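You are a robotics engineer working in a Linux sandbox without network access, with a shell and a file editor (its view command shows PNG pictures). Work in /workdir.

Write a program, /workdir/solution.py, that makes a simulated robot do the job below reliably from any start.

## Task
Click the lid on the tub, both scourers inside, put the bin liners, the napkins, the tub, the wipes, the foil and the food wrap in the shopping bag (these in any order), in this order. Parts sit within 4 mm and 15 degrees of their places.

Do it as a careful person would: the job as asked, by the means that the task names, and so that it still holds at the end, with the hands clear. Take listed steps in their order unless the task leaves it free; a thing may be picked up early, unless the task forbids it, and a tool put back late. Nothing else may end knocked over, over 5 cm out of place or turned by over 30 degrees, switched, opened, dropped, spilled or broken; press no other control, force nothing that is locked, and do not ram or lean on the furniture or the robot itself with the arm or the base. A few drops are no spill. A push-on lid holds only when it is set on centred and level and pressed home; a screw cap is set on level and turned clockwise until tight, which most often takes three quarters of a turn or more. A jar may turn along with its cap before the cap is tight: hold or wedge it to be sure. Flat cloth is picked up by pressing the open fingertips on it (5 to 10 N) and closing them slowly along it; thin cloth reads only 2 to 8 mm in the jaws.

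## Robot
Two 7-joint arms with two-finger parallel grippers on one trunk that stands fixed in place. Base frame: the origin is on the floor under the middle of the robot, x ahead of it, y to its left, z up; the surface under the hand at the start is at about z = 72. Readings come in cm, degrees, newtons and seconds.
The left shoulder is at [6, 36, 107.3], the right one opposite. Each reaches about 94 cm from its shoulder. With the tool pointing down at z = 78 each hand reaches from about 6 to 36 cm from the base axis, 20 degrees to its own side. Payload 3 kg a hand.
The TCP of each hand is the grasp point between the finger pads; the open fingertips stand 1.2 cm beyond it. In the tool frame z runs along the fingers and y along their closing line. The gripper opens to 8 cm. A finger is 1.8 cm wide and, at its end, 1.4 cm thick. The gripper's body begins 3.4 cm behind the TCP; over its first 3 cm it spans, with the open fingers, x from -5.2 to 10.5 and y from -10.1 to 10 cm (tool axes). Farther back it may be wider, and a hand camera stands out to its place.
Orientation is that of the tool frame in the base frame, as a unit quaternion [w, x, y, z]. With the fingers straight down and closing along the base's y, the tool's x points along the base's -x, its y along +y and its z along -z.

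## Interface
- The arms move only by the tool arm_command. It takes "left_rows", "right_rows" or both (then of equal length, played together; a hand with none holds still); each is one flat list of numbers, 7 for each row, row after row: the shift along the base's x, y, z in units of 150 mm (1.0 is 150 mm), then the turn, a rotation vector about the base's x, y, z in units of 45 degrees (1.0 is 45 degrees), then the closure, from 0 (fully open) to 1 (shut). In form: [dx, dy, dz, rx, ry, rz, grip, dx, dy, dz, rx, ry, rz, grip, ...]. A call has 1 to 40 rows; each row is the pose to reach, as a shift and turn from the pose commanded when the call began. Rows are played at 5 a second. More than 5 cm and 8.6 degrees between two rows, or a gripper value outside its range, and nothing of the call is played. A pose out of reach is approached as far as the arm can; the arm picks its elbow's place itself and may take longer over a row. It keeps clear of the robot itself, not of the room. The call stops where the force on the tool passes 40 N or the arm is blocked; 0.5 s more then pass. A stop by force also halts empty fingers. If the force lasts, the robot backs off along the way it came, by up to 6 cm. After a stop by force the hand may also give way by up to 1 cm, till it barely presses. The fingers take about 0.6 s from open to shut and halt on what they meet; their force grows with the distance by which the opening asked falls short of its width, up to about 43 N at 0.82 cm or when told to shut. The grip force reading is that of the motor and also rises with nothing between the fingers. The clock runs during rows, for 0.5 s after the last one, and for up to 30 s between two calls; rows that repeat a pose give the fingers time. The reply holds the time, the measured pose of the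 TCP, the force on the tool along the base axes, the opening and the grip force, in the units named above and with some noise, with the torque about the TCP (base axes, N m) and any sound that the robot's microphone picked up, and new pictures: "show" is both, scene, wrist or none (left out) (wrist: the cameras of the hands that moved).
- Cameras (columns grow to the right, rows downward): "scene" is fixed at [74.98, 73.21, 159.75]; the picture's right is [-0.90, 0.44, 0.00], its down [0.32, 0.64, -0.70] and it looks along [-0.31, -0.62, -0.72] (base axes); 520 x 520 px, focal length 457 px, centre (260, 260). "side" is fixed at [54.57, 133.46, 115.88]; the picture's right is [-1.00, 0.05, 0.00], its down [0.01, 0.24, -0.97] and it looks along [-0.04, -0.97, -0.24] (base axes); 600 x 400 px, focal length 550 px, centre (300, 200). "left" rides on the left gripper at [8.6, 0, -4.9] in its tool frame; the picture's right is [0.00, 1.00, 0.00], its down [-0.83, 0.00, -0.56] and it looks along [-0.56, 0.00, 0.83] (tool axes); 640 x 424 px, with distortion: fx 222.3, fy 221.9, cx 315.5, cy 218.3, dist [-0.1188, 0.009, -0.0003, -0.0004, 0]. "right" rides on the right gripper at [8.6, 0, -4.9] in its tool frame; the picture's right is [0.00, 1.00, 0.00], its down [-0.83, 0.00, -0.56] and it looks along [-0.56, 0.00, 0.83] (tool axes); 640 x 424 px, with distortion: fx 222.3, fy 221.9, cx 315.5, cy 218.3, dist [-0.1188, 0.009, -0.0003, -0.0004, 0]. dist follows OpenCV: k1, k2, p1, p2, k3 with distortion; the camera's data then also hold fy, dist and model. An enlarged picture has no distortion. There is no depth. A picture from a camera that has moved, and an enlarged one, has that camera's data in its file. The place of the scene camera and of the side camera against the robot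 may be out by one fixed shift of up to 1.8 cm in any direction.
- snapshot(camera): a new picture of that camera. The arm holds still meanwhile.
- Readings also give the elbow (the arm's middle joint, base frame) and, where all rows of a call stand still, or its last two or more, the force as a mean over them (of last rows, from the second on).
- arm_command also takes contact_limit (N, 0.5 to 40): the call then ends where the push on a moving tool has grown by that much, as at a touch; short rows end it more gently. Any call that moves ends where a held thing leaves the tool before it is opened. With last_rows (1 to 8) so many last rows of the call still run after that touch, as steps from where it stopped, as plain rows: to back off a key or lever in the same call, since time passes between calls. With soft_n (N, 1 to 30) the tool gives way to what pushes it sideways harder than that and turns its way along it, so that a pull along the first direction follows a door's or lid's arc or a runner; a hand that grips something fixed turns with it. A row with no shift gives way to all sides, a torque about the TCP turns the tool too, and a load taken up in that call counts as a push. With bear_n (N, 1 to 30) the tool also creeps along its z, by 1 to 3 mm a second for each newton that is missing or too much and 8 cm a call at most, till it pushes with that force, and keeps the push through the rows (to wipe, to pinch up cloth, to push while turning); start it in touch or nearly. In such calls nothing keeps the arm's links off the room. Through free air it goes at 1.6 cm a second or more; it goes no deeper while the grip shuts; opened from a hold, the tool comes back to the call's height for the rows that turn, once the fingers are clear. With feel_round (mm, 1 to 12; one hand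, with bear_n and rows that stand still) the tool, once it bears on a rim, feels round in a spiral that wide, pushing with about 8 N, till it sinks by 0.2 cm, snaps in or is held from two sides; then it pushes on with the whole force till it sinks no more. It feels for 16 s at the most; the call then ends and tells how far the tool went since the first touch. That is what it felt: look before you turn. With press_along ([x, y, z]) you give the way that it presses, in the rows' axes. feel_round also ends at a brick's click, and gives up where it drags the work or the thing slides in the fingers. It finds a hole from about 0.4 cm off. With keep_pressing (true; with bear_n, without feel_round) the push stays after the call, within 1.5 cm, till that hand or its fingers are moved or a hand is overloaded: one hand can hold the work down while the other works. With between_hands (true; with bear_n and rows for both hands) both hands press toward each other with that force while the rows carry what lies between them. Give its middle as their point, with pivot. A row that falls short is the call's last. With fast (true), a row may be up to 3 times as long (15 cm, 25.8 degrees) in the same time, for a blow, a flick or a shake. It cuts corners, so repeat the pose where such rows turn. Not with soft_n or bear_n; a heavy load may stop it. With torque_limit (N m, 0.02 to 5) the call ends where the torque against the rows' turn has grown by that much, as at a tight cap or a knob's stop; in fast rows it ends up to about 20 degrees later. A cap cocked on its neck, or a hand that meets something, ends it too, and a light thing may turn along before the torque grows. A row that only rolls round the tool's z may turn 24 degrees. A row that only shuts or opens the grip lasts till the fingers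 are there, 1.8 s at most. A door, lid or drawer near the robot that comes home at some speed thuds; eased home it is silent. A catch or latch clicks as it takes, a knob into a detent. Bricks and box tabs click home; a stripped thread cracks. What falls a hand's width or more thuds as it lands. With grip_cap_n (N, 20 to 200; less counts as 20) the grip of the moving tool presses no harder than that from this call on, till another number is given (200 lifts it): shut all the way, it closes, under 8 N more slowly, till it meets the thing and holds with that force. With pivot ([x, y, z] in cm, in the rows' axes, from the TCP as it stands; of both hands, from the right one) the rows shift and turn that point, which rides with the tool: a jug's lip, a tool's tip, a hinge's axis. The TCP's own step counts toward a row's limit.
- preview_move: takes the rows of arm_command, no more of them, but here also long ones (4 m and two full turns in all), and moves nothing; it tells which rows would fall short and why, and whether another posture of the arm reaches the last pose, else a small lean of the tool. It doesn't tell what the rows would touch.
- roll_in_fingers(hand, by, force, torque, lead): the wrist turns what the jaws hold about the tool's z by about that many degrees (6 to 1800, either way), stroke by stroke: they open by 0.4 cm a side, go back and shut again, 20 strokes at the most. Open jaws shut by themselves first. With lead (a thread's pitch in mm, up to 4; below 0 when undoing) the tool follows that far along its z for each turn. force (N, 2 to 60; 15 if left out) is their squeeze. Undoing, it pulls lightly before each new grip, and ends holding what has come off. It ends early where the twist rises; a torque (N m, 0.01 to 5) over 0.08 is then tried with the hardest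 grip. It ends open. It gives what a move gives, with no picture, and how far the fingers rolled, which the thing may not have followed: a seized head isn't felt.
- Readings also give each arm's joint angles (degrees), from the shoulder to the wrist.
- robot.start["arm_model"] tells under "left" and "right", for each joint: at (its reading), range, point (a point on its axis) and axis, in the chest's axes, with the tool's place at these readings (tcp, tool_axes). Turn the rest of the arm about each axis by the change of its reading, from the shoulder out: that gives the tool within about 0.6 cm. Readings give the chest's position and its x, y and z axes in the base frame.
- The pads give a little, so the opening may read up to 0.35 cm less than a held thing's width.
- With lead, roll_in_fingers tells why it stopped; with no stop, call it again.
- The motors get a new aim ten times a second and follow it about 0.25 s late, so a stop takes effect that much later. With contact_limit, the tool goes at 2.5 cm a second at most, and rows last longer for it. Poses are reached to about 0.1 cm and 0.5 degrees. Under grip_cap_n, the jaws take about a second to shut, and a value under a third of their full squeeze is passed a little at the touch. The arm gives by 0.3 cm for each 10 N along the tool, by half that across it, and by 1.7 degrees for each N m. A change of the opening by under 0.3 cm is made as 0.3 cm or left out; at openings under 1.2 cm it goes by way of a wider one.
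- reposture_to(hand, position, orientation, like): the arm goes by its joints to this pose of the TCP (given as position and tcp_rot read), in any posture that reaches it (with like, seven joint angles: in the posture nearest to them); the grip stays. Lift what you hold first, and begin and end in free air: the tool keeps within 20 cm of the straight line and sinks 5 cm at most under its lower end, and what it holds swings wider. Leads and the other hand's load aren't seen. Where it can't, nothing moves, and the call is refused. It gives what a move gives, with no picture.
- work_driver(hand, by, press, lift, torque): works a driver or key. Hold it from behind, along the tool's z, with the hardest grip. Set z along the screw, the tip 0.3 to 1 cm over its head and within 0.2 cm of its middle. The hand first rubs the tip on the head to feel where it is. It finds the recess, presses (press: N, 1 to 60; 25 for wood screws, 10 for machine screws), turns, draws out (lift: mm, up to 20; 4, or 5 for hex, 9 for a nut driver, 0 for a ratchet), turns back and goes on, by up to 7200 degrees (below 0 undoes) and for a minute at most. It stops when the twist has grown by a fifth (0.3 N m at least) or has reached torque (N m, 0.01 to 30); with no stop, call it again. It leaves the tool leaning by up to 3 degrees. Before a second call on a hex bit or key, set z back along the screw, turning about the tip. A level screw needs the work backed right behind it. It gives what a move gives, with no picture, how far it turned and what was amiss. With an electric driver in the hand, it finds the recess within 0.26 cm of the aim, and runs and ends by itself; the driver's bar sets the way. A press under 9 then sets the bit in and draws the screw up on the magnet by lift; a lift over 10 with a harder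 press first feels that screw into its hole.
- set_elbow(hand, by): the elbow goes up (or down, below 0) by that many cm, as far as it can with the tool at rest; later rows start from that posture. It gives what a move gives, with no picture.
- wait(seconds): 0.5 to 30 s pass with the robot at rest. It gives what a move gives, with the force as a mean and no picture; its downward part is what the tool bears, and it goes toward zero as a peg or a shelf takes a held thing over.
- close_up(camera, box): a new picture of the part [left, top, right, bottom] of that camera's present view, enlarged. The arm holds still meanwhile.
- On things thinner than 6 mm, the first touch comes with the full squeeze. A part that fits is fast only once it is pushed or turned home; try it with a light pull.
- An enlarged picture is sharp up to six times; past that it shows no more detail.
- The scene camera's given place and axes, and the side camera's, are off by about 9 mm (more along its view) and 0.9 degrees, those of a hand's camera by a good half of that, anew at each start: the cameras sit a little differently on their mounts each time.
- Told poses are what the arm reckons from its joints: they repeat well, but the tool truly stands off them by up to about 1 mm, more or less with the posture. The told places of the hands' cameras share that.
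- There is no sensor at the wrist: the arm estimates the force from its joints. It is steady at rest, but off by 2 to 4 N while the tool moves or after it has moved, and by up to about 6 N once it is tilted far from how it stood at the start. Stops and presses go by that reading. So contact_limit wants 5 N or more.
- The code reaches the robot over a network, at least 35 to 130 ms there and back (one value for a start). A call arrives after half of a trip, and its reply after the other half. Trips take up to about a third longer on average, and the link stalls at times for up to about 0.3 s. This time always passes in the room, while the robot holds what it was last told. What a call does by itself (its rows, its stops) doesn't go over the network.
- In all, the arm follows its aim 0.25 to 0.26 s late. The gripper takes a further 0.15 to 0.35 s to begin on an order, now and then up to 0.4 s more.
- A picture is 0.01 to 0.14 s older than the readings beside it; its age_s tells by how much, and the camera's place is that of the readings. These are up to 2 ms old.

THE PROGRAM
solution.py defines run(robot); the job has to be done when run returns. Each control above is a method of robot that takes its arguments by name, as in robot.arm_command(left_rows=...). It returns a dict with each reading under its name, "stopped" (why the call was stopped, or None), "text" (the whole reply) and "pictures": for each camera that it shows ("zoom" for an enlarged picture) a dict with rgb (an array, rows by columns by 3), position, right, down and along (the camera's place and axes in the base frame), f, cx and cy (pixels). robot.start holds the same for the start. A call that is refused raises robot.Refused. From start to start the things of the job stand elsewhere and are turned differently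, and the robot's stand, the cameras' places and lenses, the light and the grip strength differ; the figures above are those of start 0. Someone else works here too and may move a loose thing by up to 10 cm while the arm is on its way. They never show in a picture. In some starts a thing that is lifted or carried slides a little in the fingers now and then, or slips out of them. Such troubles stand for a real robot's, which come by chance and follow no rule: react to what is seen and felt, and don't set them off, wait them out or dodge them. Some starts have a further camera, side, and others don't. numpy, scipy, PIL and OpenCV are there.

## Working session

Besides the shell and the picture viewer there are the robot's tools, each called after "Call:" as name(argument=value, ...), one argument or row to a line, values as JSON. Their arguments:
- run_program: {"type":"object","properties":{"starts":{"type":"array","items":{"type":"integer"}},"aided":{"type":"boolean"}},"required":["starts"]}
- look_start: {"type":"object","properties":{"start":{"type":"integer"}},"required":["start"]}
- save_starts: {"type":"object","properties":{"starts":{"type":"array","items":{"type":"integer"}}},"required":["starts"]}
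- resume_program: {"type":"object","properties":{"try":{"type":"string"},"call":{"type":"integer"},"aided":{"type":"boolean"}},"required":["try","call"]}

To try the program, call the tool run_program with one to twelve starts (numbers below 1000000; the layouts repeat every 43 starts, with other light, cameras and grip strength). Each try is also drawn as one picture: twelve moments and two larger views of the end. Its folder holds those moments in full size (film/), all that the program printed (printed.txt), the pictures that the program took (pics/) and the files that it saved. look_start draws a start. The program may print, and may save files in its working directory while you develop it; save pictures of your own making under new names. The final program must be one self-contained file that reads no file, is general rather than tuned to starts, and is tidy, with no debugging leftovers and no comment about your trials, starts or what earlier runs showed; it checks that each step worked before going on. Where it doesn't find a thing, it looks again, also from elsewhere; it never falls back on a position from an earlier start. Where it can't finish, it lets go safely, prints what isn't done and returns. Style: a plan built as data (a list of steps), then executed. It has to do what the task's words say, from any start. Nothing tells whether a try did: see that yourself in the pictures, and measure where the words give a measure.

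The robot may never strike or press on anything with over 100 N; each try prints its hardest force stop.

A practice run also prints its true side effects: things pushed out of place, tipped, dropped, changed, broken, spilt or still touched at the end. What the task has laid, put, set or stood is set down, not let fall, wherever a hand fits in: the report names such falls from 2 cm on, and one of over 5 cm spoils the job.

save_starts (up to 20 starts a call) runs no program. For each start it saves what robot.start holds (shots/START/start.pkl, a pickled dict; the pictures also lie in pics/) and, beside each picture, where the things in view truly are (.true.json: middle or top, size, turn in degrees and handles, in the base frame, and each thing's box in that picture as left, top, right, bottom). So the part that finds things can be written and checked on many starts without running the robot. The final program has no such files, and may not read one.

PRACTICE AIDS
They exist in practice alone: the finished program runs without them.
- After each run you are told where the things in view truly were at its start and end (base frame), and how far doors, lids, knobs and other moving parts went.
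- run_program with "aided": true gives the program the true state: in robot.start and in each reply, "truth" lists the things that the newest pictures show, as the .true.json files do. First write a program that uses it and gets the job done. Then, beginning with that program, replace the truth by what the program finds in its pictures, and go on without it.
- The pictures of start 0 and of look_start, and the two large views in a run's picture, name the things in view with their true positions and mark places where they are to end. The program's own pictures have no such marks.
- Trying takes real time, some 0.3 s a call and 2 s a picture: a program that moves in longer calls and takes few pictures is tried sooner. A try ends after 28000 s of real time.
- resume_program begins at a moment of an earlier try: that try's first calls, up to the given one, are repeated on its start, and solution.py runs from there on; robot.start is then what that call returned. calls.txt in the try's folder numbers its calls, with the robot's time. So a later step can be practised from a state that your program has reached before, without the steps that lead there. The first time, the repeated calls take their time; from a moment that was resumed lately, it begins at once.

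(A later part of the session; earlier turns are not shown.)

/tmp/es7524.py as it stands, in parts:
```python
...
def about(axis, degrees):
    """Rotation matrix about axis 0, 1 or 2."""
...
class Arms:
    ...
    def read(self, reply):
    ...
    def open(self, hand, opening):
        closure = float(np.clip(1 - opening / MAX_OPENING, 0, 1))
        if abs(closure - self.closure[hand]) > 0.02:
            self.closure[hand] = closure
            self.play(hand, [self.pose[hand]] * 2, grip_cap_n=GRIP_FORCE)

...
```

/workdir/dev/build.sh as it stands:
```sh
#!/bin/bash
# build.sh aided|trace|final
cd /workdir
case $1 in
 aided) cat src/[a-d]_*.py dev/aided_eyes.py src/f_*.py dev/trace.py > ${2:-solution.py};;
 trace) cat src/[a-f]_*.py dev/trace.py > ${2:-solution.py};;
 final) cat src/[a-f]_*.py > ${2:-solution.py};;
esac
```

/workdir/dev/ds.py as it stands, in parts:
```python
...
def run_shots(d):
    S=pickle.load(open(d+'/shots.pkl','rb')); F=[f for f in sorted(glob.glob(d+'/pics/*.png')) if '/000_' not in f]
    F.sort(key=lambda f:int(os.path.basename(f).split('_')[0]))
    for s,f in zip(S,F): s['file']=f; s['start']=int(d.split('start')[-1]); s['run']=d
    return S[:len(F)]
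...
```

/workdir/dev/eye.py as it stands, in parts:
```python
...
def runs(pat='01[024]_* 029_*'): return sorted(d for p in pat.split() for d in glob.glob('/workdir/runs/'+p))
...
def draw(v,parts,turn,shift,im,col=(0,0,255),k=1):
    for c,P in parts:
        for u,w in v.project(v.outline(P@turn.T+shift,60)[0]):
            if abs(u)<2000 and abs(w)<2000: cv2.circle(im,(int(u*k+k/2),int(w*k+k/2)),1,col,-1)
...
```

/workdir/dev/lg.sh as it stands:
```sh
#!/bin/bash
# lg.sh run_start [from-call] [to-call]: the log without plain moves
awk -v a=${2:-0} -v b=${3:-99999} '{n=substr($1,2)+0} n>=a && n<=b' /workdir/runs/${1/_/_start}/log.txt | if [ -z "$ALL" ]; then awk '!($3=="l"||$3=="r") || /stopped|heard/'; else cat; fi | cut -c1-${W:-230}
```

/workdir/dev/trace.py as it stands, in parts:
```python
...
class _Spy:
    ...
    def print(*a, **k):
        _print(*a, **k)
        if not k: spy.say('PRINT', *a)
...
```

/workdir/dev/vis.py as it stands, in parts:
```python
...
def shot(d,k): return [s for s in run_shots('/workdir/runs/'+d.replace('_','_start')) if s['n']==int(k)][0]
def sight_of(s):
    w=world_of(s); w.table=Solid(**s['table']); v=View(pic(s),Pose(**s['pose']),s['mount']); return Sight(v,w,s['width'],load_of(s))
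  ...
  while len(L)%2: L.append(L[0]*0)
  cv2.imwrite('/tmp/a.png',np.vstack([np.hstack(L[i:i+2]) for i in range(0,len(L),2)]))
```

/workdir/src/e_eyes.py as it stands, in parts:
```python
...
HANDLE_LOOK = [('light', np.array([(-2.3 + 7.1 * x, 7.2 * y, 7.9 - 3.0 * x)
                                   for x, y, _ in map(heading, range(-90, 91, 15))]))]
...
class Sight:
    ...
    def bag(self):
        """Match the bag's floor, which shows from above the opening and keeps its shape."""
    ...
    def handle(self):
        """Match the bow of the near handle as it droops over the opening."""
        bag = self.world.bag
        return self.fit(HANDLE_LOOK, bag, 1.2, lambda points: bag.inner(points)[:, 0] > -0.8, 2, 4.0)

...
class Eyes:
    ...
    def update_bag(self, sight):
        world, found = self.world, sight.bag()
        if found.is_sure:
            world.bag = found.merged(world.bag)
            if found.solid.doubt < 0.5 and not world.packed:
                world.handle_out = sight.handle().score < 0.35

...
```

```bash
cd /workdir; n=$(grep -n "slipped" runs/041_start6/log.txt | head -1 | cut -d: -f1); sed -n "$((n-22)),$((n+40))p" runs/041_start6/log.txt | cut -c1-220; for s in 3 6; do echo; ALL=1 dev/lg.sh 041_$s | sed -n '/===== fold/,/===== put_in/p' | cut -c1-200; done
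```

```text
#234 t=298.0 l 12 [48.99, -2.61, 77.04] F [-0.7, 0.4, 0.9] w 4.09 ff 21.3 
#235 t=300.7 l 11 [49.05, -2.74, 75.26] F [1.0, 0.1, 1.4] w 4.09 ff 21.6 {'contact_limit': 8} stopped in row 11 (left hand): the force on the tool changed by as much as was asked; the commanded pose now lies on the row's
#236 t=302.1 l 2 [49.11, -2.62, 75.28] F [0.3, 1.1, 0.6] w 4.9 ff 0.1 
#237 t=303.8 l 6 [49.1, -2.64, 81.58] F [1.2, 0.3, -1.0] w 4.9 ff 0.0 
#238 t=304.6 l 1 [49.13, -2.91, 82.58] F [-1.2, 1.3, -0.3] w 4.9 ff 0.1 
#239 t=306.4 l 6 [49.08, -2.77, 98.09] F [-1.2, 0.3, 0.5] w 4.9 ff 0.0 
#240 t=306.4 seen 0.5s @food wr (50.1,-10.4,40) d0.24 e0.17; @bin lin (46.0,4.8,45) d0.24 e0.10; @foil (49.1,-2.5,43) d0.24 e0.24  
#240 t=306.4 ===== put_in_bag ['closed tub']
#242 t=306.4 transfer 0.1s closed tub left c1.7 [60.9 35.3 75.6] y-106 p0 r0 o8.0 0.0 step[0. 0.]
#243 t=310.4 l 10 [60.96, 35.16, 97.92] F [-0.7, 0.0, -0.4] w 4.9 ff 0.0 
#244 t=312.5 l 2 [60.97, 35.23, 97.94] F [-0.5, 0.8, 0.2] w 8.01 ff 0.0 
#245 t=312.5 seen 0.1s   
#247 t=312.5 transfer 0.0s closed tub left c1.8 [60.9 35.3 75.6] y-106 p0 r0 o8.0 0.0 step[0. 0.]
#248 t=314.6 l 6 [60.86, 35.34, 82.87] F [0.9, -0.8, 0.0] w 8.01 ff 0.0 
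#249 t=314.6 seen 0.1s   
#251 t=314.6 transfer 0.0s closed tub left c1.7 [60.9 35.4 75.6] y-106 p0 r0 o8.0 0.0 step[0. 0.]
#252 t=315.6 l 1 [60.95, 35.34, 82.73] F [-0.6, -0.2, 0.0] w 8.01 ff 0.2 
#253 t=316.7 l 3 [60.88, 35.38, 79.24] F [0.2, 0.7, -0.4] w 8.01 ff 0.1 
#254 t=319.7 l 12 [60.96, 35.35, 75.56] F [-0.2, 0.0, -0.6] w 8.01 ff 0.0 {'contact_limit': 8}
#255 t=321.0 l 2 [60.95, 35.36, 75.56] F [-0.2, 0.1, -0.7] w 6.3 ff 0.0 
#256 t=322.4 l 2 [60.95, 35.36, 75.57] F [-0.5, 0.2, -0.6] w 5.81 ff 8.2 
#257 t=323.9 l 3 [60.93, 35.35, 79.24] F [-0.4, 0.9, 0.3] w 5.53 ff 0.1  stopped in row 3 (left hand): the held thing left the tool; the commanded pose is now the measured one
#257 t=323.9 PRINT Setback: the closed tub slipped out
#257 t=323.9 ===== recover []
#258 t=325.0 l 2 [60.92, 35.35, 79.24] F [-0.4, 1.0, 0.4] w 8.01 ff 0.1 
#259 t=327.4 l 9 [60.93, 35.32, 97.99] F [-2.1, -0.5, -1.1] w 8.01 ff 0.1 
#260 t=327.4 seen 0.2s closed t (60.7,34.8,72) d0.23 e0.33  
#260 t=327.4 ===== put_in_bag ['closed tub']
#262 t=327.4 transfer 0.1s closed tub left c1.8 [60.7 34.8 75.6] y-108 p0 r0 o8.0 0.0 step[0. 0.]
#263 t=328.6 l 1 [60.7, 34.88, 98.0] F [-0.6, 0.3, -1.5] w 8.01 ff 0.0 
#264 t=328.6 seen 0.1s closed t (60.7,34.8,72) d0.23 e0.34  
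#266 t=328.6 transfer 0.0s closed tub left c1.8 [60.7 34.8 75.6] y-108 p0 r0 o8.0 0.0 step[0. 0.]
#267 t=330.7 l 6 [60.65, 34.76, 82.78] F [0.4, 0.3, -0.3] w 8.01 ff 0.0 
#268 t=330.7 seen 0.0s closed t (60.8,34.8,72) d0.17 e0.26  
#270 t=330.7 transfer 0.0s closed tub left c1.7 [60.8 34.8 75.6] y-108 p0 r0 o8.0 0.0 step[0. 0.]
#271 t=331.7 l 1 [60.77, 34.74, 82.81] F [-0.9, -0.3, -1.5] w 8.01 ff 0.0 
#272 t=332.9 l 3 [60.77, 34.85, 79.22] F [0.5, 1.2, 0.4] w 8.01 ff 0.0 
#273 t=335.8 l 12 [60.79, 34.71, 75.6] F [0.1, 0.6, 0.5] w 8.01 ff 0.0 {'contact_limit': 8}
#274 t=337.2 l 2 [60.79, 34.7, 75.61] F [0.1, 1.0, -0.4] w 6.3 ff 0.0 
#275 t=338.8 l 2 [60.79, 34.69, 75.6] F [0.2, 0.9, -0.4] w 5.81 ff 8.4 
#276 t=339.9 l 3 [60.7, 34.72, 79.18] F [-1.5, -0.4, -1.8] w 5.81 ff 8.6 
#277 t=341.1 l 3 [60.74, 34.84, 82.76] F [1.1, 0.9, -0.6] w 5.81 ff 8.4 
#278 t=341.1 placement 0.0s closed tub left c1.6 [46.5 -7.2 81.4] y-202 p-15 r0 o6.5 -0.36 step[0.4 0.5]
#279 t=342.9 l 6 [60.85, 34.74, 98.1] F [-0.8, 1.8, -0.5] w 5.81 ff 8.4 
#280 t=346.5 l 15 [46.91, -6.68, 97.93] F [0.0, 1.4, 0.2] w 5.81 ff 8.4 
#281 t=346.5 seen 0.1s @foil (49.1,-2.5,43) d0.24 e0.16  
#282 t=346.5 placement 0.0s closed tub left c1.3 [46.5 -7.2 81.4] y-202 p-15 r0 o6.5 -0.36 step[0.4 0.5]
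#283 t=347.5 l 1 [46.94, -6.63, 98.03] F [-0.2, 1.3, -0.6] w 5.81 ff 8.7 
#284 t=349.8 l 9 [46.49, -7.24, 82.97] F [-0.8, 0.8, -0.4] w 5.81 ff 7.9 
#285 t=351.8 l 7 [46.5, -7.19, 81.51] F [0.6, 0.7, -0.5] w 5.81 ff 8.5 {'contact_limit': 8}
#286 t=353.1 l 2 [46.51, -7.19, 81.53] F [0.7, 0.7, 0.2] w 6.51 ff 0.1 
#287 t=354.3 l 3 [46.48, -7.22, 83.51] F [0.0, 1.2, -0.2] w 6.51 ff 0.0 
#288 t=355.2 l 1 [46.98, -6.63, 84.36] F [-0.1, -0.8, 0.2] w 6.51 ff 0.1 
#289 t=356.9 l 5 [46.9, -6.74, 98.05] F [0.5, 0.6, -1.1] w 6.51 ff 0.1 
#290 t=356.9 seen 0.1s @bin lin (46.1,4.7,45) d0.24 e0.22; @closed  (45.9,-6.7,160) d0.21 e0.40  
#290 t=356.9 ===== put_in_bag ['napkins']
#292 t=356.9 preview right hand would fall short: row 6, 7, 8, 9 (row 6: the arm would meet the other arm; short by 15.4 cm and 21.0 degrees; no clear posture reaches the last pose from here; it does with the tool turned
#293 t=362.5 l 22 [35.89, 33.92, 124.7] F [-0.4, -0.4, 0.0] w 6.51 ff 0.1 
#294 t=364.7 l 8 [31.97, 48.0, 133.96] F [-0.8, 0.3, 0.7] w 6.51 ff 0.1 
#295 t=364.7 transfer 0.3s napkins right c1.5 [ 72.4 -30.2  74.8] y49 p0 r0 o8.0 0.0 step[0. 0.]
#296 t=368.1 r 14 [72.44, -30.26, 98.03] F [-1.1, -1.0, 2.9] w 4.87 ff 0.1 
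#297 t=369.4 r 2 [72.43, -30.26, 97.98] F [0.0, -0.1, 1.0] w 7.98 ff 0.1 
#298 t=369.4 seen 0.4s napkins (72.5,-30.2,49) d0.24 e0.22  

#134 t=170.1 ===== fold_handle_out []
#135 t=172.0 l 6 [54.05, 21.25, 97.99] F [0.8, 0.0, -1.1] w 8.0 ff 0.1 
#136 t=172.0 viewpoint 0.0s left [ 48.1  -9.9 112.1] y-30 p0 r0
#137 t=174.5 l 9 [48.13, -10.01, 112.1] F [1.6, -0.1, -0.2] w 8.0 ff 0.0 
#138 t=174.5 seen 0.7s bag (46.9,-9.3,0) d0.30 e0.31  
#139 t=174.5 handle_arc 0.0s left [50.4 -9.3 85.4] y-90 p0 r-20 [24.9 -9.3 88. ] y-90 p0 r0
#140 t=178.2 l 11 [50.4, -9.19, 99.99] F [-0.2, 0.7, -0.4] w 8.0 ff 0.1 
#141 t=180.1 l 2 [50.45, -9.18, 99.97] F [-0.2, 0.5, -0.4] w 5.6 ff 0.0 
#142 t=182.1 l 7 [50.32, -9.27, 85.42] F [0.7, -0.8, 0.5] w 5.6 ff 0.1 
#143 t=185.7 l 4 [50.33, -9.25, 85.43] F [0.6, -0.7, 0.6] w 0.0 ff 0.1 
#144 t=190.5 l 21 [24.82, -9.36, 88.0] F [2.4, -1.7, 0.2] w 0.0 ff 0.0 
#145 t=192.3 l 2 [24.82, -9.37, 88.02] F [2.9, -1.7, 0.4] w 7.96 ff 0.0 
#146 t=194.3 l 7 [26.87, -9.29, 102.02] F [1.6, -3.9, -1.2] w 7.96 ff 0.1 
#147 t=194.3 viewpoint 0.0s left [ 46.9 -11.1 112.1] y-90 p0 r0
#148 t=196.2 l 6 [46.94, -11.12, 112.08] F [0.1, 1.0, 0.6] w 7.96 ff 0.0 
#149 t=196.2 seen 0.5s bin line (71.5,6.4,66) d0.39 e0.10; bag (46.7,-9.3,0) d0.30 e0.79  
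#149 t=196.2 ===== fold_handle_out []
#150 t=196.2 viewpoint 0.0s left [ 46.7 -11.1 112.1] y-90 p0 r0
#151 t=197.6 l 1 [46.64, -11.2, 112.08] F [0.4, 1.2, -0.3] w 7.96 ff 0.0 
#152 t=197.6 seen 0.5s bin line (71.4,6.4,66) d0.39 e0.24; bag (46.7,-9.3,0) d0.30 e0.74  
#153 t=197.6 handle_arc 0.0s left [50.2 -9.2 85.4] y-90 p0 r-20 [24.7 -9.4 88. ] y-90 p0 r0
#154 t=199.7 l 4 [50.15, -9.17, 99.94] F [-0.1, -1.4, 0.2] w 7.96 ff 0.0 
#155 t=201.7 l 2 [50.16, -9.17, 99.99] F [0.3, -2.0, 0.1] w 5.57 ff 0.0 
#156 t=203.7 l 7 [50.21, -9.24, 85.36] F [-1.0, -0.7, 2.7] w 5.57 ff 0.2 
#157 t=207.2 l 4 [50.22, -9.24, 85.38] F [-0.8, -0.7, 2.1] w 0.0 ff 12.5 
#158 t=212.0 l 21 [24.7, -9.37, 88.02] F [1.7, -0.7, -0.1] w 0.0 ff 12.2 
#159 t=213.6 l 2 [24.72, -9.36, 88.04] F [1.3, -1.3, 0.0] w 8.0 ff 0.0 
#160 t=215.6 l 7 [26.66, -9.34, 102.01] F [2.7, 0.5, -0.8] w 8.0 ff 0.0 
#161 t=215.6 viewpoint 0.0s left [ 46.7 -11.1 112.1] y-90 p0 r0
#162 t=217.7 l 7 [46.72, -11.13, 112.03] F [0.1, -0.9, 0.4] w 8.0 ff 0.0 
#163 t=217.7 seen 0.7s bin line (71.3,6.4,66) d0.39 e0.30; bag (44.5,-9.4,1) d0.30 e0.80!!  handle_out
#163 t=217.7 ===== put_in_bag ['food wrap']

#116 t=139.3 ===== fold_handle_out []
#117 t=142.0 l 6 [61.11, 36.08, 97.97] F [0.1, -1.1, -1.1] w 8.01 ff 0.0 
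#118 t=142.0 viewpoint 0.0s left [ 50.8  -5.9 112.1] y-120 p0 r0
#119 t=145.1 l 12 [50.83, -5.87, 112.11] F [1.5, 0.6, -0.7] w 8.01 ff 0.0 
#120 t=145.1 seen 0.6s napkins (72.3,-30.6,48) d0.37 e0.28; wipes (69.1,-47.4,141) d0.42 e0.27; bag (51.6,-3.5,0) d0.30 e0.54  
#121 t=145.1 handle_arc 0.0s left [55.1 -3.5 85.4] y-90 p0 r-20 [29.6 -3.5 88. ] y-90 p0 r0
#122 t=147.7 l 7 [55.14, -3.48, 100.02] F [0.8, -0.4, -0.2] w 8.01 ff 0.1 
#123 t=149.1 l 2 [55.12, -3.5, 99.97] F [0.0, 1.2, -0.8] w 5.6 ff 0.1 
#124 t=151.1 l 7 [55.03, -3.52, 85.39] F [0.1, 0.5, -1.4] w 5.6 ff 0.1 
#125 t=153.2 l 4 [55.03, -3.48, 85.41] F [0.5, 0.6, -2.0] w 0.0 ff 14.4 
#126 t=158.0 l 21 [29.59, -3.39, 87.97] F [-1.7, 1.1, -0.1] w 0.0 ff 14.4 
#127 t=159.7 l 2 [29.57, -3.47, 88.0] F [-1.7, 0.6, 0.7] w 8.01 ff 0.0 
#128 t=161.7 l 7 [31.65, -3.45, 102.08] F [1.0, -0.3, -1.9] w 8.01 ff 0.1 
#129 t=161.7 viewpoint 0.0s left [ 51.6  -5.3 112.1] y-90 p0 r0
#130 t=163.5 l 6 [51.56, -5.27, 112.05] F [0.5, -0.5, 0.4] w 8.01 ff 0.0 
#131 t=163.5 seen 0.6s wipes (69.0,-47.3,141) d0.42 e0.31; bag (51.5,-3.6,-0) d0.30 e0.61  
#131 t=163.5 ===== fold_handle_out []
#132 t=163.5 viewpoint 0.0s left [ 51.5  -5.4 112.1] y-90 p0 r0
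#133 t=164.9 l 1 [51.49, -5.53, 112.05] F [0.7, 1.1, 0.1] w 8.01 ff 0.1 
#134 t=164.9 seen 0.3s wipes (68.9,-47.1,141) d0.42 e0.39; bag (51.4,-3.6,-0) d0.30 e0.57  
#135 t=164.9 handle_arc 0.0s left [54.9 -3.6 85.4] y-90 p0 r-20 [29.4 -3.5 88. ] y-90 p0 r0
#136 t=167.6 l 4 [54.89, -3.57, 100.08] F [-0.9, 1.3, -0.5] w 8.01 ff 0.0 
#137 t=169.7 l 2 [54.89, -3.57, 100.08] F [-0.8, 1.3, -0.5] w 5.6 ff 0.1 
#138 t=171.7 l 7 [54.9, -3.63, 85.36] F [-0.5, 1.9, -0.4] w 5.6 ff 0.1 
#139 t=173.8 l 4 [54.9, -3.63, 85.38] F [-0.5, 1.9, -0.5] w 0.0 ff 14.4 
#140 t=178.6 l 21 [29.39, -3.58, 87.92] F [0.1, 1.5, -0.7] w 0.0 ff 14.9 
#141 t=180.1 l 2 [29.4, -3.59, 87.97] F [0.7, 1.4, 0.1] w 8.01 ff 0.0 
#142 t=182.1 l 7 [31.51, -3.53, 102.04] F [0.4, -0.6, 0.0] w 8.01 ff 0.1 
#143 t=182.1 viewpoint 0.0s left [ 51.4  -5.5 112.1] y-90 p0 r0
#144 t=183.9 l 6 [51.41, -5.43, 112.12] F [0.0, 1.6, 0.2] w 8.01 ff 0.0 
#145 t=183.9 seen 0.4s napkins (72.2,-30.4,49) d0.37 e0.16; wipes (68.9,-47.0,141) d0.42 e0.49; bag (49.1,-3.4,1) d0.30 e0.70  handle_out
#145 t=183.9 ===== put_in_bag ['food wrap']
```

```bash
cd /workdir; for d in 040_0 040_8 041_1 041_2 041_3 041_4 041_5 041_6; do echo == $d; ALL=1 dev/lg.sh $d | sed -n '/===== fold/,/===== put_in/p' | awk '/handle_arc/{c=4; print; next} c>0{c--; if(c==0) print} /seen/{print}' | sed 's/seen.*bag (/bag (/' | cut -c1-140; done; ls runs/041_start6/film runs/041_start6/pics | head -80
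```

```text
== 040_0
#113 t=146.1 bag (51.5,-3.9,0) d0.30 e0.25  
#114 t=146.1 handle_arc 0.0s left [55.  -3.9 85.4] y-90 p0 r-20 [29.5 -4.  88. ] y-90 p0 r0
#118 t=159.4 l 4 [54.94, -3.9, 85.46] F [0.2, 0.5, -0.4] w 0.0 ff 0.1 
#124 t=169.7 bag (51.8,-3.7,1) d0.30 e0.88!!  
#127 t=171.5 bag (51.8,-3.7,1) d0.30 e0.90!!  
#128 t=171.5 handle_arc 0.0s left [55.3 -3.6 85.4] y-89 p0 r-20 [29.8 -3.9 88. ] y-89 p0 r0
#132 t=181.9 l 4 [55.24, -3.63, 85.41] F [0.4, 0.6, 0.4] w 0.0 ff 0.1 
#138 t=192.2 bag (50.1,-3.6,-0) d0.30 e0.93!!  handle_out
== 040_8
#118 t=151.0 bag (47.0,1.0,-0) d0.30 e0.34  
#119 t=151.0 handle_arc 0.0s left [50.5  1.  85.4] y-90 p0 r-20 [25.  1. 88.] y-90 p0 r0
#123 t=163.5 l 4 [50.52, 0.95, 85.42] F [0.5, 1.1, 3.8] w 0.02 ff 0.0 
#129 t=174.0 bag (46.7,0.9,0) d0.30 e0.69  handle_out
== 041_1
#121 t=156.9 bag (41.7,-13.9,0) d0.30 e0.07  
#122 t=156.9 handle_arc 0.0s left [ 45.2 -13.9  85.4] y-90 p0 r-20 [ 19.7 -14.   88. ] y-90 p0 r0
#126 t=166.5 l 4 [45.25, -13.96, 85.38] F [0.6, -0.8, 1.9] w 0.0 ff 0.0 
#132 t=177.0 bag (41.7,-13.9,-0) d0.30 e0.75  handle_out
== 041_2
#114 t=149.6 bag (61.5,5.7,0) d0.30 e0.40  
#115 t=149.6 handle_arc 0.0s left [65.   5.7 85.4] y-90 p0 r-20 [39.5  5.7 88. ] y-90 p0 r0
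#119 t=163.4 l 4 [64.98, 5.71, 85.35] F [-0.5, 0.8, -0.5] w 0.0 ff 9.2 
#125 t=173.7 bag (61.8,6.3,0) d0.30 e0.81!!  
#128 t=175.7 bag (61.7,6.3,-0) d0.30 e0.73  handle_out
== 041_3
#138 t=174.5 bag (46.9,-9.3,0) d0.30 e0.31  
#139 t=174.5 handle_arc 0.0s left [50.4 -9.3 85.4] y-90 p0 r-20 [24.9 -9.3 88. ] y-90 p0 r0
#143 t=185.7 l 4 [50.33, -9.25, 85.43] F [0.6, -0.7, 0.6] w 0.0 ff 0.1 
#149 t=196.2 bag (46.7,-9.3,0) d0.30 e0.79  
#152 t=197.6 bag (46.7,-9.3,0) d0.30 e0.74  
#153 t=197.6 handle_arc 0.0s left [50.2 -9.2 85.4] y-90 p0 r-20 [24.7 -9.4 88. ] y-90 p0 r0
#157 t=207.2 l 4 [50.22, -9.24, 85.38] F [-0.8, -0.7, 2.1] w 0.0 ff 12.5 
#163 t=217.7 bag (44.5,-9.4,1) d0.30 e0.80!!  handle_out
== 041_4
#114 t=153.9 bag (61.8,5.9,1) d0.30 e0.17  
#115 t=153.9 handle_arc 0.0s left [65.3  5.9 85.4] y-89 p0 r-20 [39.8  5.7 88. ] y-89 p0 r0
#119 t=163.6 l 4 [65.35, 5.98, 85.47] F [-1.1, -1.2, 0.4] w 0.0 ff 0.1 
#125 t=174.1 bag (61.8,6.0,0) d0.30 e0.79  handle_out
== 041_5
#157 t=192.5 bag (46.8,-19.3,0) d0.30 e0.30  
#158 t=192.5 handle_arc 0.0s left [ 50.3 -19.3  85.4] y-90 p0 r-20 [ 24.8 -19.4  88. ] y-90 p0 r0
#162 t=203.9 l 4 [50.31, -19.32, 85.37] F [0.4, -2.1, -0.2] w 0.02 ff 0.0 
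#168 t=214.2 bag (46.5,-19.1,-0) d0.30 e0.53  
#171 t=215.8 bag (46.5,-19.0,-0) d0.30 e0.46  handle_out
== 041_6
#120 t=145.1 bag (51.6,-3.5,0) d0.30 e0.54  
#121 t=145.1 handle_arc 0.0s left [55.1 -3.5 85.4] y-90 p0 r-20 [29.6 -3.5 88. ] y-90 p0 r0
#125 t=153.2 l 4 [55.03, -3.48, 85.41] F [0.5, 0.6, -2.0] w 0.0 ff 14.4 
#131 t=163.5 bag (51.5,-3.6,-0) d0.30 e0.61  
#134 t=164.9 bag (51.4,-3.6,-0) d0.30 e0.57  
#135 t=164.9 handle_arc 0.0s left [54.9 -3.6 85.4] y-90 p0 r-20 [29.4 -3.5 88. ] y-90 p0 r0
#139 t=173.8 l 4 [54.9, -3.63, 85.38] F [-0.5, 1.9, -0.5] w 0.0 ff 14.4 
#145 t=183.9 bag (49.1,-3.4,1) d0.30 e0.70  handle_out
runs/041_start6/film:
00_0s.png
01_23s.png
02_48s.png
03_74s.png
04_97s.png
05_121s.png
06_153s.png
07_192s.png
08_238s.png
09_295s.png
10_369s.png
11_437s.png

runs/041_start6/pics:
000_left.json
000_left.png
000_right.json
000_right.png
000_scene.json
000_scene.png
000_side.json
000_side.png
005_right.json
005_right.png
009_right.json
009_right.png
014_left.json
014_left.png
018_left.json
018_left.png
023_left.json
023_left.png
037_left.json
037_left.png
046_left.json
046_left.png
054_left.json
054_left.png
058_left.json
058_left.png
073_left.json
073_left.png
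082_left.json
082_left.png
087_left.json
087_left.png
102_left.json
102_left.png
112_left.json
112_left.png
115_left.json
115_left.png
138_left.json
138_left.png
143_left.json
143_left.png
156_left.json
156_left.png
159_left.json
159_left.png
172_left.json
172_left.png
179_right.json
179_right.png
183_right.json
183_right.png
198_right.json
198_right.png
208_right.json
208_right.png
215_left.json
215_left.png
219_left.json
219_left.png
233_left.json
233_left.png
243_left.json
243_left.png
248_left.json
```

```bash
cd /workdir; export OMP_NUM_THREADS=1; cat > /tmp/h1.py <<'EOF'
NOVIS=1
exec(open('/workdir/dev/vis.py').read())
L=[]
for a in sys.argv[1:]:
    d,k=a.split(':'); s=shot(d,k); S=sight_of(s); v=S.view; f=S.bag(); S.world.bag=f.solid or S.world.bag; m=S.handle()
    print(a,'bag',round(f.merit,2),f.solid and f.solid.doubt,'handle',round(m.score,2),m.seen, m.solid.centre-S.world.bag.centre)
    im=(np.clip(v.rgb*.6,0,1)**.8*255).astype(np.uint8)[...,::-1].copy()
    draw(v,HANDLE_LOOK,about(2,m.solid.yaw),m.solid.centre,im); cv2.putText(im,f'{a} {m.score:.2f}',(130,24),0,.6,(0,255,255),2)
    L.append(im[:330,110:530])
while len(L)%4: L.append(L[0]*0)
cv2.imwrite('/tmp/a.png',np.vstack([np.hstack(L[i:i+4]) for i in range(0,len(L),4)]))
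EOF
python3 /tmp/h1.py 040_0:113 040_0:124 040_0:138 041_2:125 041_3:138 041_3:149 041_3:163 041_2:128 041_6:120 041_6:131 041_6:145 041_5:168
```

```text
040_0:113 bag 0.8 0.3 handle 1.11 0.55 [ 0.18 -0.07  0.  ]
040_0:124 bag 0.86 0.3 handle 0.43 0.6 [1.66 0.16 0.  ]
040_0:138 bag 0.85 0.3 handle 0.29 0.5833333333333334 [1.36 0.   0.  ]
041_2:125 bag 0.85 0.3 handle 0.37 0.6 [ 1.66 -0.44  0.  ]
041_3:138 bag 0.78 0.3 handle 1.09 0.5333333333333333 [ 0.12 -0.12  0.  ]
041_3:149 bag 0.87 0.3 handle 0.41 0.6 [ 1.32 -0.12  0.  ]
041_3:163 bag 0.82 0.3 handle 0.28 0.5833333333333334 [1.02 0.07 0.  ]
041_2:128 bag 0.85 0.3 handle 0.33 0.6 [1.43 0.12 0.  ]
041_6:120 bag 0.79 0.3 handle 1.04 0.5333333333333333 [ 0.  -0.3  0. ]
041_6:131 bag 0.87 0.3 handle 0.35 0.6 [1.66 0.3  0.  ]
041_6:145 bag 0.74 0.3 handle 0.26 0.6 [ 1.08 -0.46  0.  ]
041_5:168 bag 0.88 0.3 handle 0.35 0.6 [1.66 0.23 0.  ]
```

View /tmp/a.png

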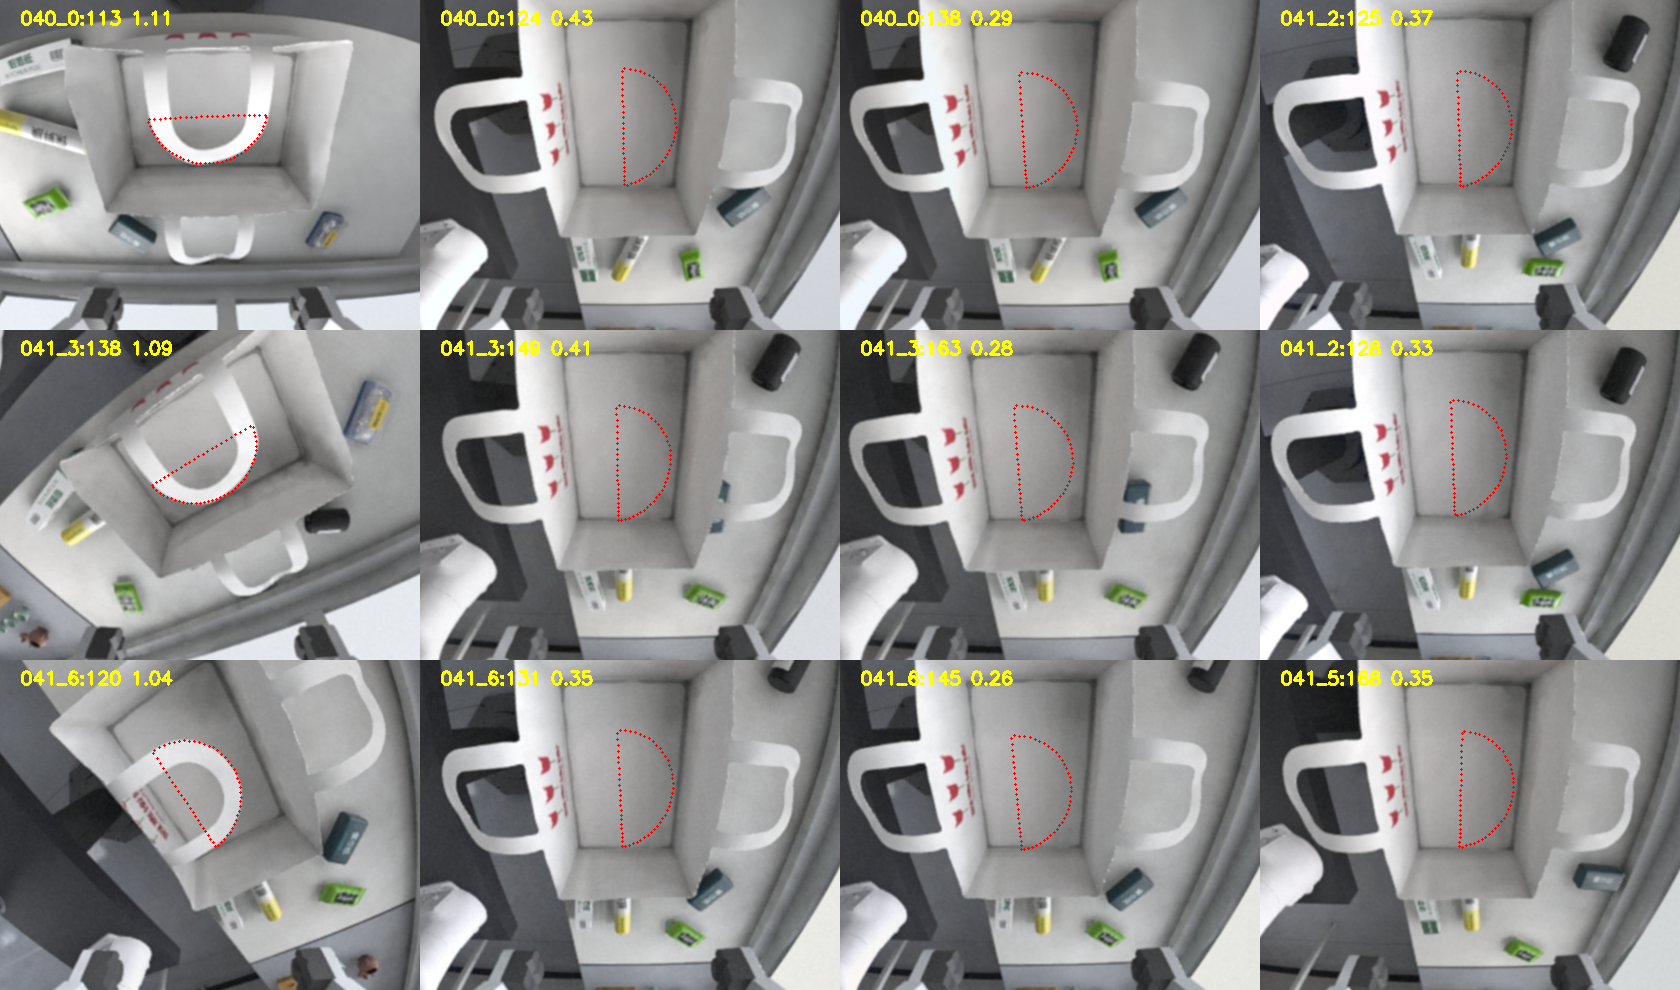

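```bash
cd /workdir; export OMP_NUM_THREADS=1; cat > /tmp/h2.py <<'EOF'
NOVIS=1
exec(open('/workdir/dev/vis.py').read())
for d in runs('040_* 041_*'):
    out=[]
    for s in run_shots(d):
        if not s['bag'] or s['packed'] or 'mount' not in s: continue
        S=sight_of(s); f=S.bag()
        if f.is_sure and f.solid.doubt<.5:
            S.world.bag=f.solid; out.append(f"{s['n']}{s['step'][:2]}:{S.handle().score:.2f}")
    print(d[-10:],*out)
EOF
python3 /tmp/h2.py
```

```text
040_start0 113fo:1.11 124fo:0.43 127fo:0.38 138fo:0.29
040_start3 4su:1.11
040_start8 118fo:1.08 129fo:0.27
041_start1 121fo:1.02 132fo:0.33
041_start2 114fo:1.12 125fo:0.37 128fo:0.33
041_start3 4su:1.11 138fo:1.09 149fo:0.41 152fo:0.41 163fo:0.28
041_start4 114fo:1.01 125fo:0.25
041_start5 157fo:1.10 168fo:0.35 171fo:0.32
041_start6 4su:1.09 120fo:1.04 131fo:0.35 134fo:0.39 145fo:0.26
```

```bash
cd /workdir; sed -i 's/sight.handle().score < 0.35/sight.handle().score < 0.7/' src/e_eyes.py; dev/build.sh trace; python3 -c "import solution"
```

```text
(no output)
```

Call:
run_program(
  starts=[7,9,10,11,12,13,14,15,16,17],
  aided=true,
)

```text
start 7: the program ran to its end; ended at 485 s after 391 calls; force stops 0; side effects: none; picture: runs/042_start7/film.png
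truly, at the start (base frame, cm): tub middle [39.6, 16.6, 73.0], turned 133.0 degrees; steel scourer middle [39.3, 40.6, 73.7], turned 142.0 degrees; steel scourer middle [51.7, 19.4, 73.7], turned -32.0 degrees; tub lid middle [64.1, 24.3, 73.4], turned -30.0 degrees; bin liners middle [70.2, 10.3, 74.6], turned 49.0 degrees; shopping bag middle [47.4, -9.0, 79.2]; napkins middle [72.4, -26.4, 74.1], turned 104.0 degrees; wipes middle [57.4, -50.0, 73.6], turned -111.0 degrees; foil middle [36.5, -38.9, 74.1], turned -92.0 degrees; food wrap middle [46.1, -40.9, 74.1], turned 2.0 degrees
truly, at the end (base frame, cm): tub middle [43.3, -12.3, 77.3], turned 158.0 degrees; steel scourer middle [45.6, -13.2, 78.4], turned 172.0 degrees; steel scourer middle [41.1, -11.3, 78.4], turned -55.0 degrees; tub lid middle [43.3, -12.3, 79.1], turned -21.0 degrees; bin liners middle [44.5, -1.3, 74.6], turned -46.0 degrees; shopping bag middle [46.7, -9.0, 79.3]; napkins middle [51.1, -6.0, 78.3]; wipes middle [47.0, -9.4, 82.0]; foil middle [47.2, -7.5, 74.2], turned 42.0 degrees; food wrap middle [47.9, -16.2, 74.2], turned 129.0 degrees
Setback: there is no room for the closed tub in the bag
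Done.
end 485.0

start 9: the program ran to its end; ended at 920 s after 659 calls; force stops 0; side effects: none; picture: runs/042_start9/film.png
truly, at the start (base frame, cm): tub middle [59.1, 35.0, 73.0], turned 86.0 degrees; steel scourer middle [50.5, 34.7, 73.7], turned 117.0 degrees; steel scourer middle [73.4, 34.6, 73.7], turned 67.0 degrees; tub lid middle [79.2, 24.3, 73.4], turned 144.0 degrees; bin liners middle [62.4, 54.9, 74.6], turned 70.0 degrees; shopping bag middle [62.4, 6.0, 79.2]; napkins middle [89.2, -13.8, 74.1], turned -95.0 degrees; wipes middle [67.0, -30.4, 73.6], turned 85.0 degrees; foil middle [61.7, -18.8, 74.1], turned 1.0 degrees; food wrap middle [68.4, -41.2, 74.1], turned 98.0 degrees
truly, at the end (base frame, cm): tub middle [58.0, 3.0, 77.3], turned -21.0 degrees; steel scourer middle [60.3, 2.2, 78.4], turned 103.0 degrees; steel scourer middle [55.6, 4.0, 78.4], turned 149.0 degrees; tub lid middle [58.0, 3.0, 79.1], turned -21.0 degrees; bin liners middle [58.9, 13.9, 74.6], turned -46.0 degrees; shopping bag middle [61.7, 6.1, 79.3]; napkins middle [64.9, 8.7, 78.3]; wipes middle [61.0, 5.2, 82.1]; foil middle [61.5, 7.0, 74.2], turned 42.0 degrees; food wrap middle [62.4, -1.3, 74.2], turned 129.0 degrees
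Setback: the lid does not click
Setback: the lid does not click
Setback: the lid does not click
Done.
end 920.1

start 10: the program ran to its end; ended at 431 s after 347 calls; force stops 0; side effects: none; picture: runs/042_start10/film.png
truly, at the start (base frame, cm): tub middle [38.7, 65.8, 73.0], turned -15.0 degrees; steel scourer middle [50.7, 72.9, 73.7], turned 163.0 degrees; steel scourer middle [41.0, 56.9, 73.7], turned 24.0 degrees; tub lid middle [63.4, 48.4, 73.4], turned 69.0 degrees; bin liners middle [61.8, 77.6, 74.6], turned 129.0 degrees; shopping bag middle [42.4, 36.0, 79.2]; napkins middle [65.8, 6.8, 74.1], turned 78.0 degrees; wipes middle [53.5, 6.9, 73.6], turned 171.0 degrees; foil middle [31.5, 3.5, 74.1], turned -91.0 degrees; food wrap middle [43.9, 1.0, 74.1], turned -1.0 degrees
truly, at the end (base frame, cm): tub middle [38.4, 32.1, 77.3], turned 167.0 degrees; steel scourer middle [36.0, 32.6, 78.4], turned -28.0 degrees; steel scourer middle [40.8, 31.6, 78.3], turned -91.0 degrees; tub lid middle [38.4, 32.1, 79.4], turned -12.0 degrees; bin liners middle [38.9, 44.0, 74.6], turned -47.0 degrees; shopping bag middle [41.7, 36.2, 79.3]; napkins middle [45.6, 38.6, 78.3]; wipes middle [41.0, 34.8, 82.2]; foil middle [41.7, 37.0, 74.2], turned -138.0 degrees; food wrap middle [42.4, 28.6, 74.1], turned 129.0 degrees
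Setback: the closed tub is not to be seen on the table
Setback: the closed tub is not to be seen on the table
Setback: the closed tub is not to be seen on the table
Setback: the closed tub is not to be seen on the table
Not done: click the lid home
end 431.0

start 11: the program ran to its end; ended at 509 s after 370 calls; force stops 0; side effects: none; picture: runs/042_start11/film.png
truly, at the start (base frame, cm): tub middle [35.8, 16.4, 73.0], turned -168.0 degrees; steel scourer middle [38.3, 34.2, 73.7], turned -141.0 degrees; steel scourer middle [34.5, 25.1, 73.7], turned -17.0 degrees; tub lid middle [60.9, 26.4, 73.4], turned -79.0 degrees; bin liners middle [52.0, 7.9, 74.6], turned 161.0 degrees; shopping bag middle [42.4, -14.0, 79.2]; napkins middle [58.1, -28.5, 74.1], turned -96.0 degrees; wipes middle [70.3, -48.7, 73.6], turned 159.0 degrees; foil middle [31.5, -57.0, 74.1], turned 85.0 degrees; food wrap middle [40.3, -43.2, 74.1], turned 169.0 degrees
truly, at the end (base frame, cm): tub middle [38.4, -17.5, 77.3], turned -22.0 degrees; steel scourer middle [40.7, -18.4, 78.4], turned 15.0 degrees; steel scourer middle [36.1, -16.6, 78.4], turned 106.0 degrees; tub lid middle [38.4, -17.5, 79.1], turned -21.0 degrees; bin liners middle [38.9, -5.9, 74.6], turned -47.0 degrees; shopping bag middle [41.8, -14.1, 79.3]; napkins middle [46.0, -11.4, 78.3]; wipes middle [41.3, -14.2, 82.0]; foil middle [41.8, -12.8, 74.2], turned 42.0 degrees; food wrap middle [42.5, -21.5, 74.2], turned 128.0 degrees
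Done.
end 509.1

start 12: the program ran to its end; ended at 457 s after 352 calls; force stops 0; side effects: none; picture: runs/042_start12/film.png
truly, at the start (base frame, cm): tub middle [69.3, 23.3, 73.0], turned -108.0 degrees; steel scourer middle [50.6, 34.2, 73.7], turned 61.0 degrees; steel scourer middle [52.4, 19.6, 73.7], turned 50.0 degrees; tub lid middle [64.0, 38.0, 73.4], turned -130.0 degrees; bin liners middle [80.4, 18.5, 74.6], turned 107.0 degrees; shopping bag middle [62.4, -4.0, 79.2]; napkins middle [85.0, -24.5, 74.1], turned 144.0 degrees; wipes middle [84.2, -50.7, 73.6], turned 31.0 degrees; foil middle [52.6, -41.1, 74.1], turned -95.0 degrees; food wrap middle [60.5, -41.2, 74.1], turned -174.0 degrees
truly, at the end (base frame, cm): tub middle [60.0, -7.8, 77.3], turned 163.0 degrees; steel scourer middle [62.2, -8.6, 78.4], turned -11.0 degrees; steel scourer middle [57.5, -7.1, 78.4], turned -51.0 degrees; tub lid middle [60.0, -7.8, 79.1], turned 163.0 degrees; bin liners middle [58.2, 4.9, 74.6], turned 134.0 degrees; shopping bag middle [61.5, -3.5, 79.3]; napkins middle [65.0, -1.4, 78.3]; wipes middle [62.1, -4.2, 82.0]; foil middle [62.2, -1.9, 74.1], turned -139.0 degrees; food wrap middle [62.4, -10.7, 74.1], turned 129.0 degrees
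Done.
end 457.4

start 13: the program ran to its end; ended at 493 s after 362 calls; force stops 0; side effects: none; picture: runs/042_start13/film.png
truly, at the start (base frame, cm): tub middle [55.5, 19.7, 73.0], turned -29.0 degrees; steel scourer middle [41.7, 16.4, 73.7], turned 20.0 degrees; steel scourer middle [56.0, 39.9, 73.7], turned -85.0 degrees; tub lid middle [45.2, 33.5, 73.4], turned -9.0 degrees; bin liners middle [75.2, 20.1, 74.6], turned -157.0 degrees; shopping bag middle [52.4, -4.0, 79.2]; napkins middle [67.8, -33.1, 74.1], turned -118.0 degrees; wipes middle [65.3, -49.1, 73.6], turned 130.0 degrees; foil middle [42.1, -40.0, 74.1], turned -93.0 degrees; food wrap middle [52.5, -39.9, 74.1], turned -167.0 degrees
truly, at the end (base frame, cm): tub middle [48.3, -7.3, 77.3], turned 158.0 degrees; steel scourer middle [46.1, -6.4, 78.3], turned -96.0 degrees; steel scourer middle [50.6, -8.2, 78.3], turned 163.0 degrees; tub lid middle [48.3, -7.3, 79.1], turned 158.0 degrees; bin liners middle [49.5, 3.1, 74.6], turned -45.0 degrees; shopping bag middle [51.7, -3.9, 79.3]; napkins middle [55.7, -1.6, 78.2]; wipes middle [52.1, -4.3, 82.0]; foil middle [51.7, -2.9, 74.1], turned -137.0 degrees; food wrap middle [52.3, -11.5, 74.2], turned -50.0 degrees
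Setback: the lid slipped out
Done.
end 493.4

start 14: the program ran to its end; ended at 556 s after 413 calls; force stops 0; side effects: none; picture: runs/042_start14/film.png
truly, at the start (base frame, cm): tub middle [69.6, 9.3, 73.0], turned 56.0 degrees; steel scourer middle [49.3, 32.4, 73.7], turned -153.0 degrees; steel scourer middle [40.4, 15.7, 73.7], turned 147.0 degrees; tub lid middle [68.8, 24.9, 73.4], turned -34.0 degrees; bin liners middle [47.9, 22.5, 74.6], turned -2.0 degrees; shopping bag middle [52.4, -4.0, 79.2]; napkins middle [72.3, -21.6, 74.1], turned -153.0 degrees; wipes middle [68.7, -40.5, 73.6], turned 156.0 degrees; foil middle [43.0, -40.5, 74.1], turned -81.0 degrees; food wrap middle [50.8, -37.7, 74.1], turned -180.0 degrees
truly, at the end (base frame, cm): tub middle [48.1, -7.4, 77.3], turned -21.0 degrees; steel scourer middle [45.9, -6.5, 78.4], turned -55.0 degrees; steel scourer middle [50.5, -8.2, 78.3], turned 150.0 degrees; tub lid middle [48.1, -7.4, 79.1], turned 159.0 degrees; bin liners middle [49.1, 4.0, 74.6], turned -46.0 degrees; shopping bag middle [51.7, -3.8, 79.3]; napkins middle [55.7, -1.1, 78.3]; wipes middle [51.2, -4.8, 82.1]; foil middle [51.8, -2.9, 74.1], turned 42.0 degrees; food wrap middle [52.6, -11.0, 74.1], turned 130.0 degrees
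Done.
end 556.4

start 15: the program ran to its end; ended at 460 s after 356 calls; force stops 0; side effects: none; picture: runs/042_start15/film.png
truly, at the start (base frame, cm): tub middle [68.2, 35.8, 73.0], turned -47.0 degrees; steel scourer middle [74.6, 23.5, 73.7], turned 7.0 degrees; steel scourer middle [51.2, 21.6, 73.7], turned 28.0 degrees; tub lid middle [55.0, 35.9, 73.4], turned 0.0 degrees; bin liners middle [61.9, 20.5, 74.6], turned -36.0 degrees; shopping bag middle [62.4, -4.0, 79.2]; napkins middle [85.1, -22.1, 74.1], turned 40.0 degrees; wipes middle [91.0, -37.6, 73.6], turned 77.0 degrees; foil middle [50.7, -36.5, 74.1], turned -97.0 degrees; food wrap middle [59.5, -32.4, 74.1], turned 178.0 degrees
truly, at the end (base frame, cm): tub middle [58.3, -6.9, 77.3], turned 156.0 degrees; steel scourer middle [56.0, -6.0, 78.4], turned -137.0 degrees; steel scourer middle [60.7, -7.9, 78.5], turned -147.0 degrees; tub lid middle [58.3, -6.9, 79.2], turned 156.0 degrees; bin liners middle [59.1, 3.9, 74.6], turned -46.0 degrees; shopping bag middle [61.5, -3.7, 79.3]; napkins middle [65.8, -0.4, 78.3]; wipes middle [60.7, -4.5, 82.2]; foil middle [61.9, -2.4, 74.1], turned -139.0 degrees; food wrap middle [62.0, -10.8, 74.1], turned 129.0 degrees
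Setback: the left hand stopped: stopped in row 6 (left hand): the held thing left the tool; the commanded pose is now the measured one
Setback: the wipes slipped out
Setback: the closed tub is not to be seen on the table
Setback: the closed tub is not to be seen on the table
Setback: the closed tub is not to be seen on the table
Setback: the closed tub is not to be seen on the table
Not done: click the lid home
end 460.0

start 16: the program ran to its end; ended at 461 s after 329 calls; force stops 0; side effects: none; picture: runs/042_start16/film.png
truly, at the start (base frame, cm): tub middle [53.8, 9.1, 73.0], turned -77.0 degrees; steel scourer middle [72.7, -3.3, 73.7], turned 98.0 degrees; steel scourer middle [55.5, -5.7, 73.7], turned -105.0 degrees; tub lid middle [41.1, 11.7, 73.4], turned -25.0 degrees; bin liners middle [46.5, -8.1, 74.6], turned -85.0 degrees; shopping bag middle [47.5, -29.0, 79.2]; napkins middle [59.1, -52.3, 74.1], turned 38.0 degrees; wipes middle [57.6, -66.7, 73.6], turned -67.0 degrees; foil middle [36.6, -70.0, 74.1], turned -77.0 degrees; food wrap middle [46.5, -60.3, 74.1], turned 178.0 degrees
truly, at the end (base frame, cm): tub middle [43.1, -32.3, 77.3], turned -23.0 degrees; steel scourer middle [40.9, -31.4, 78.3], turned 168.0 degrees; steel scourer middle [45.5, -33.2, 78.3], turned -12.0 degrees; tub lid middle [42.9, -32.2, 79.5], turned -23.0 degrees; bin liners middle [44.1, -20.8, 74.6], turned -47.0 degrees; shopping bag middle [46.6, -28.7, 79.3]; napkins middle [51.0, -26.7, 78.3]; wipes middle [57.6, -66.7, 73.6], turned -67.0 degrees; foil middle [47.0, -28.2, 74.1], turned -140.0 degrees; food wrap middle [47.5, -36.3, 74.1], turned 127.0 degrees
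Setback: the closed tub is not to be seen on the table
Setback: the closed tub is not to be seen on the table
Setback: the closed tub is not to be seen on the table
Setback: the closed tub is not to be seen on the table
Not done: click the lid home; bag the wipes
end 461.1

start 17: the program ran to its end; ended at 554 s after 387 calls; force stops 0; side effects: none; picture: runs/042_start17/film.png
truly, at the start (base frame, cm): tub middle [42.0, -23.0, 73.0], turned 10.0 degrees; steel scourer middle [31.4, -20.7, 73.7], turned 47.0 degrees; steel scourer middle [37.2, -9.9, 73.7], turned -94.0 degrees; tub lid middle [55.8, -1.2, 73.4], turned -158.0 degrees; bin liners middle [60.7, -11.9, 74.6], turned -65.0 degrees; shopping bag middle [42.4, -44.0, 79.2]; napkins middle [60.5, -58.9, 74.1], turned 86.0 degrees; wipes middle [56.4, -87.8, 73.6], turned 146.0 degrees; foil middle [31.9, -82.9, 74.1], turned 90.0 degrees; food wrap middle [38.5, -72.6, 74.1], turned -178.0 degrees
truly, at the end (base frame, cm): tub middle [38.3, -48.0, 77.3], turned -26.0 degrees; steel scourer middle [40.4, -49.0, 78.4], turned 79.0 degrees; steel scourer middle [36.0, -46.9, 78.4], turned -59.0 degrees; tub lid middle [38.3, -48.0, 79.1], turned 154.0 degrees; bin liners middle [37.7, -35.7, 74.6], turned 135.0 degrees; shopping bag middle [41.7, -44.7, 79.3]; napkins middle [45.8, -42.3, 78.3]; wipes middle [41.7, -45.1, 82.0]; foil middle [41.7, -43.2, 74.2], turned 43.0 degrees; food wrap middle [42.4, -51.4, 74.2], turned 130.0 degrees
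Done.
end 554.2
```

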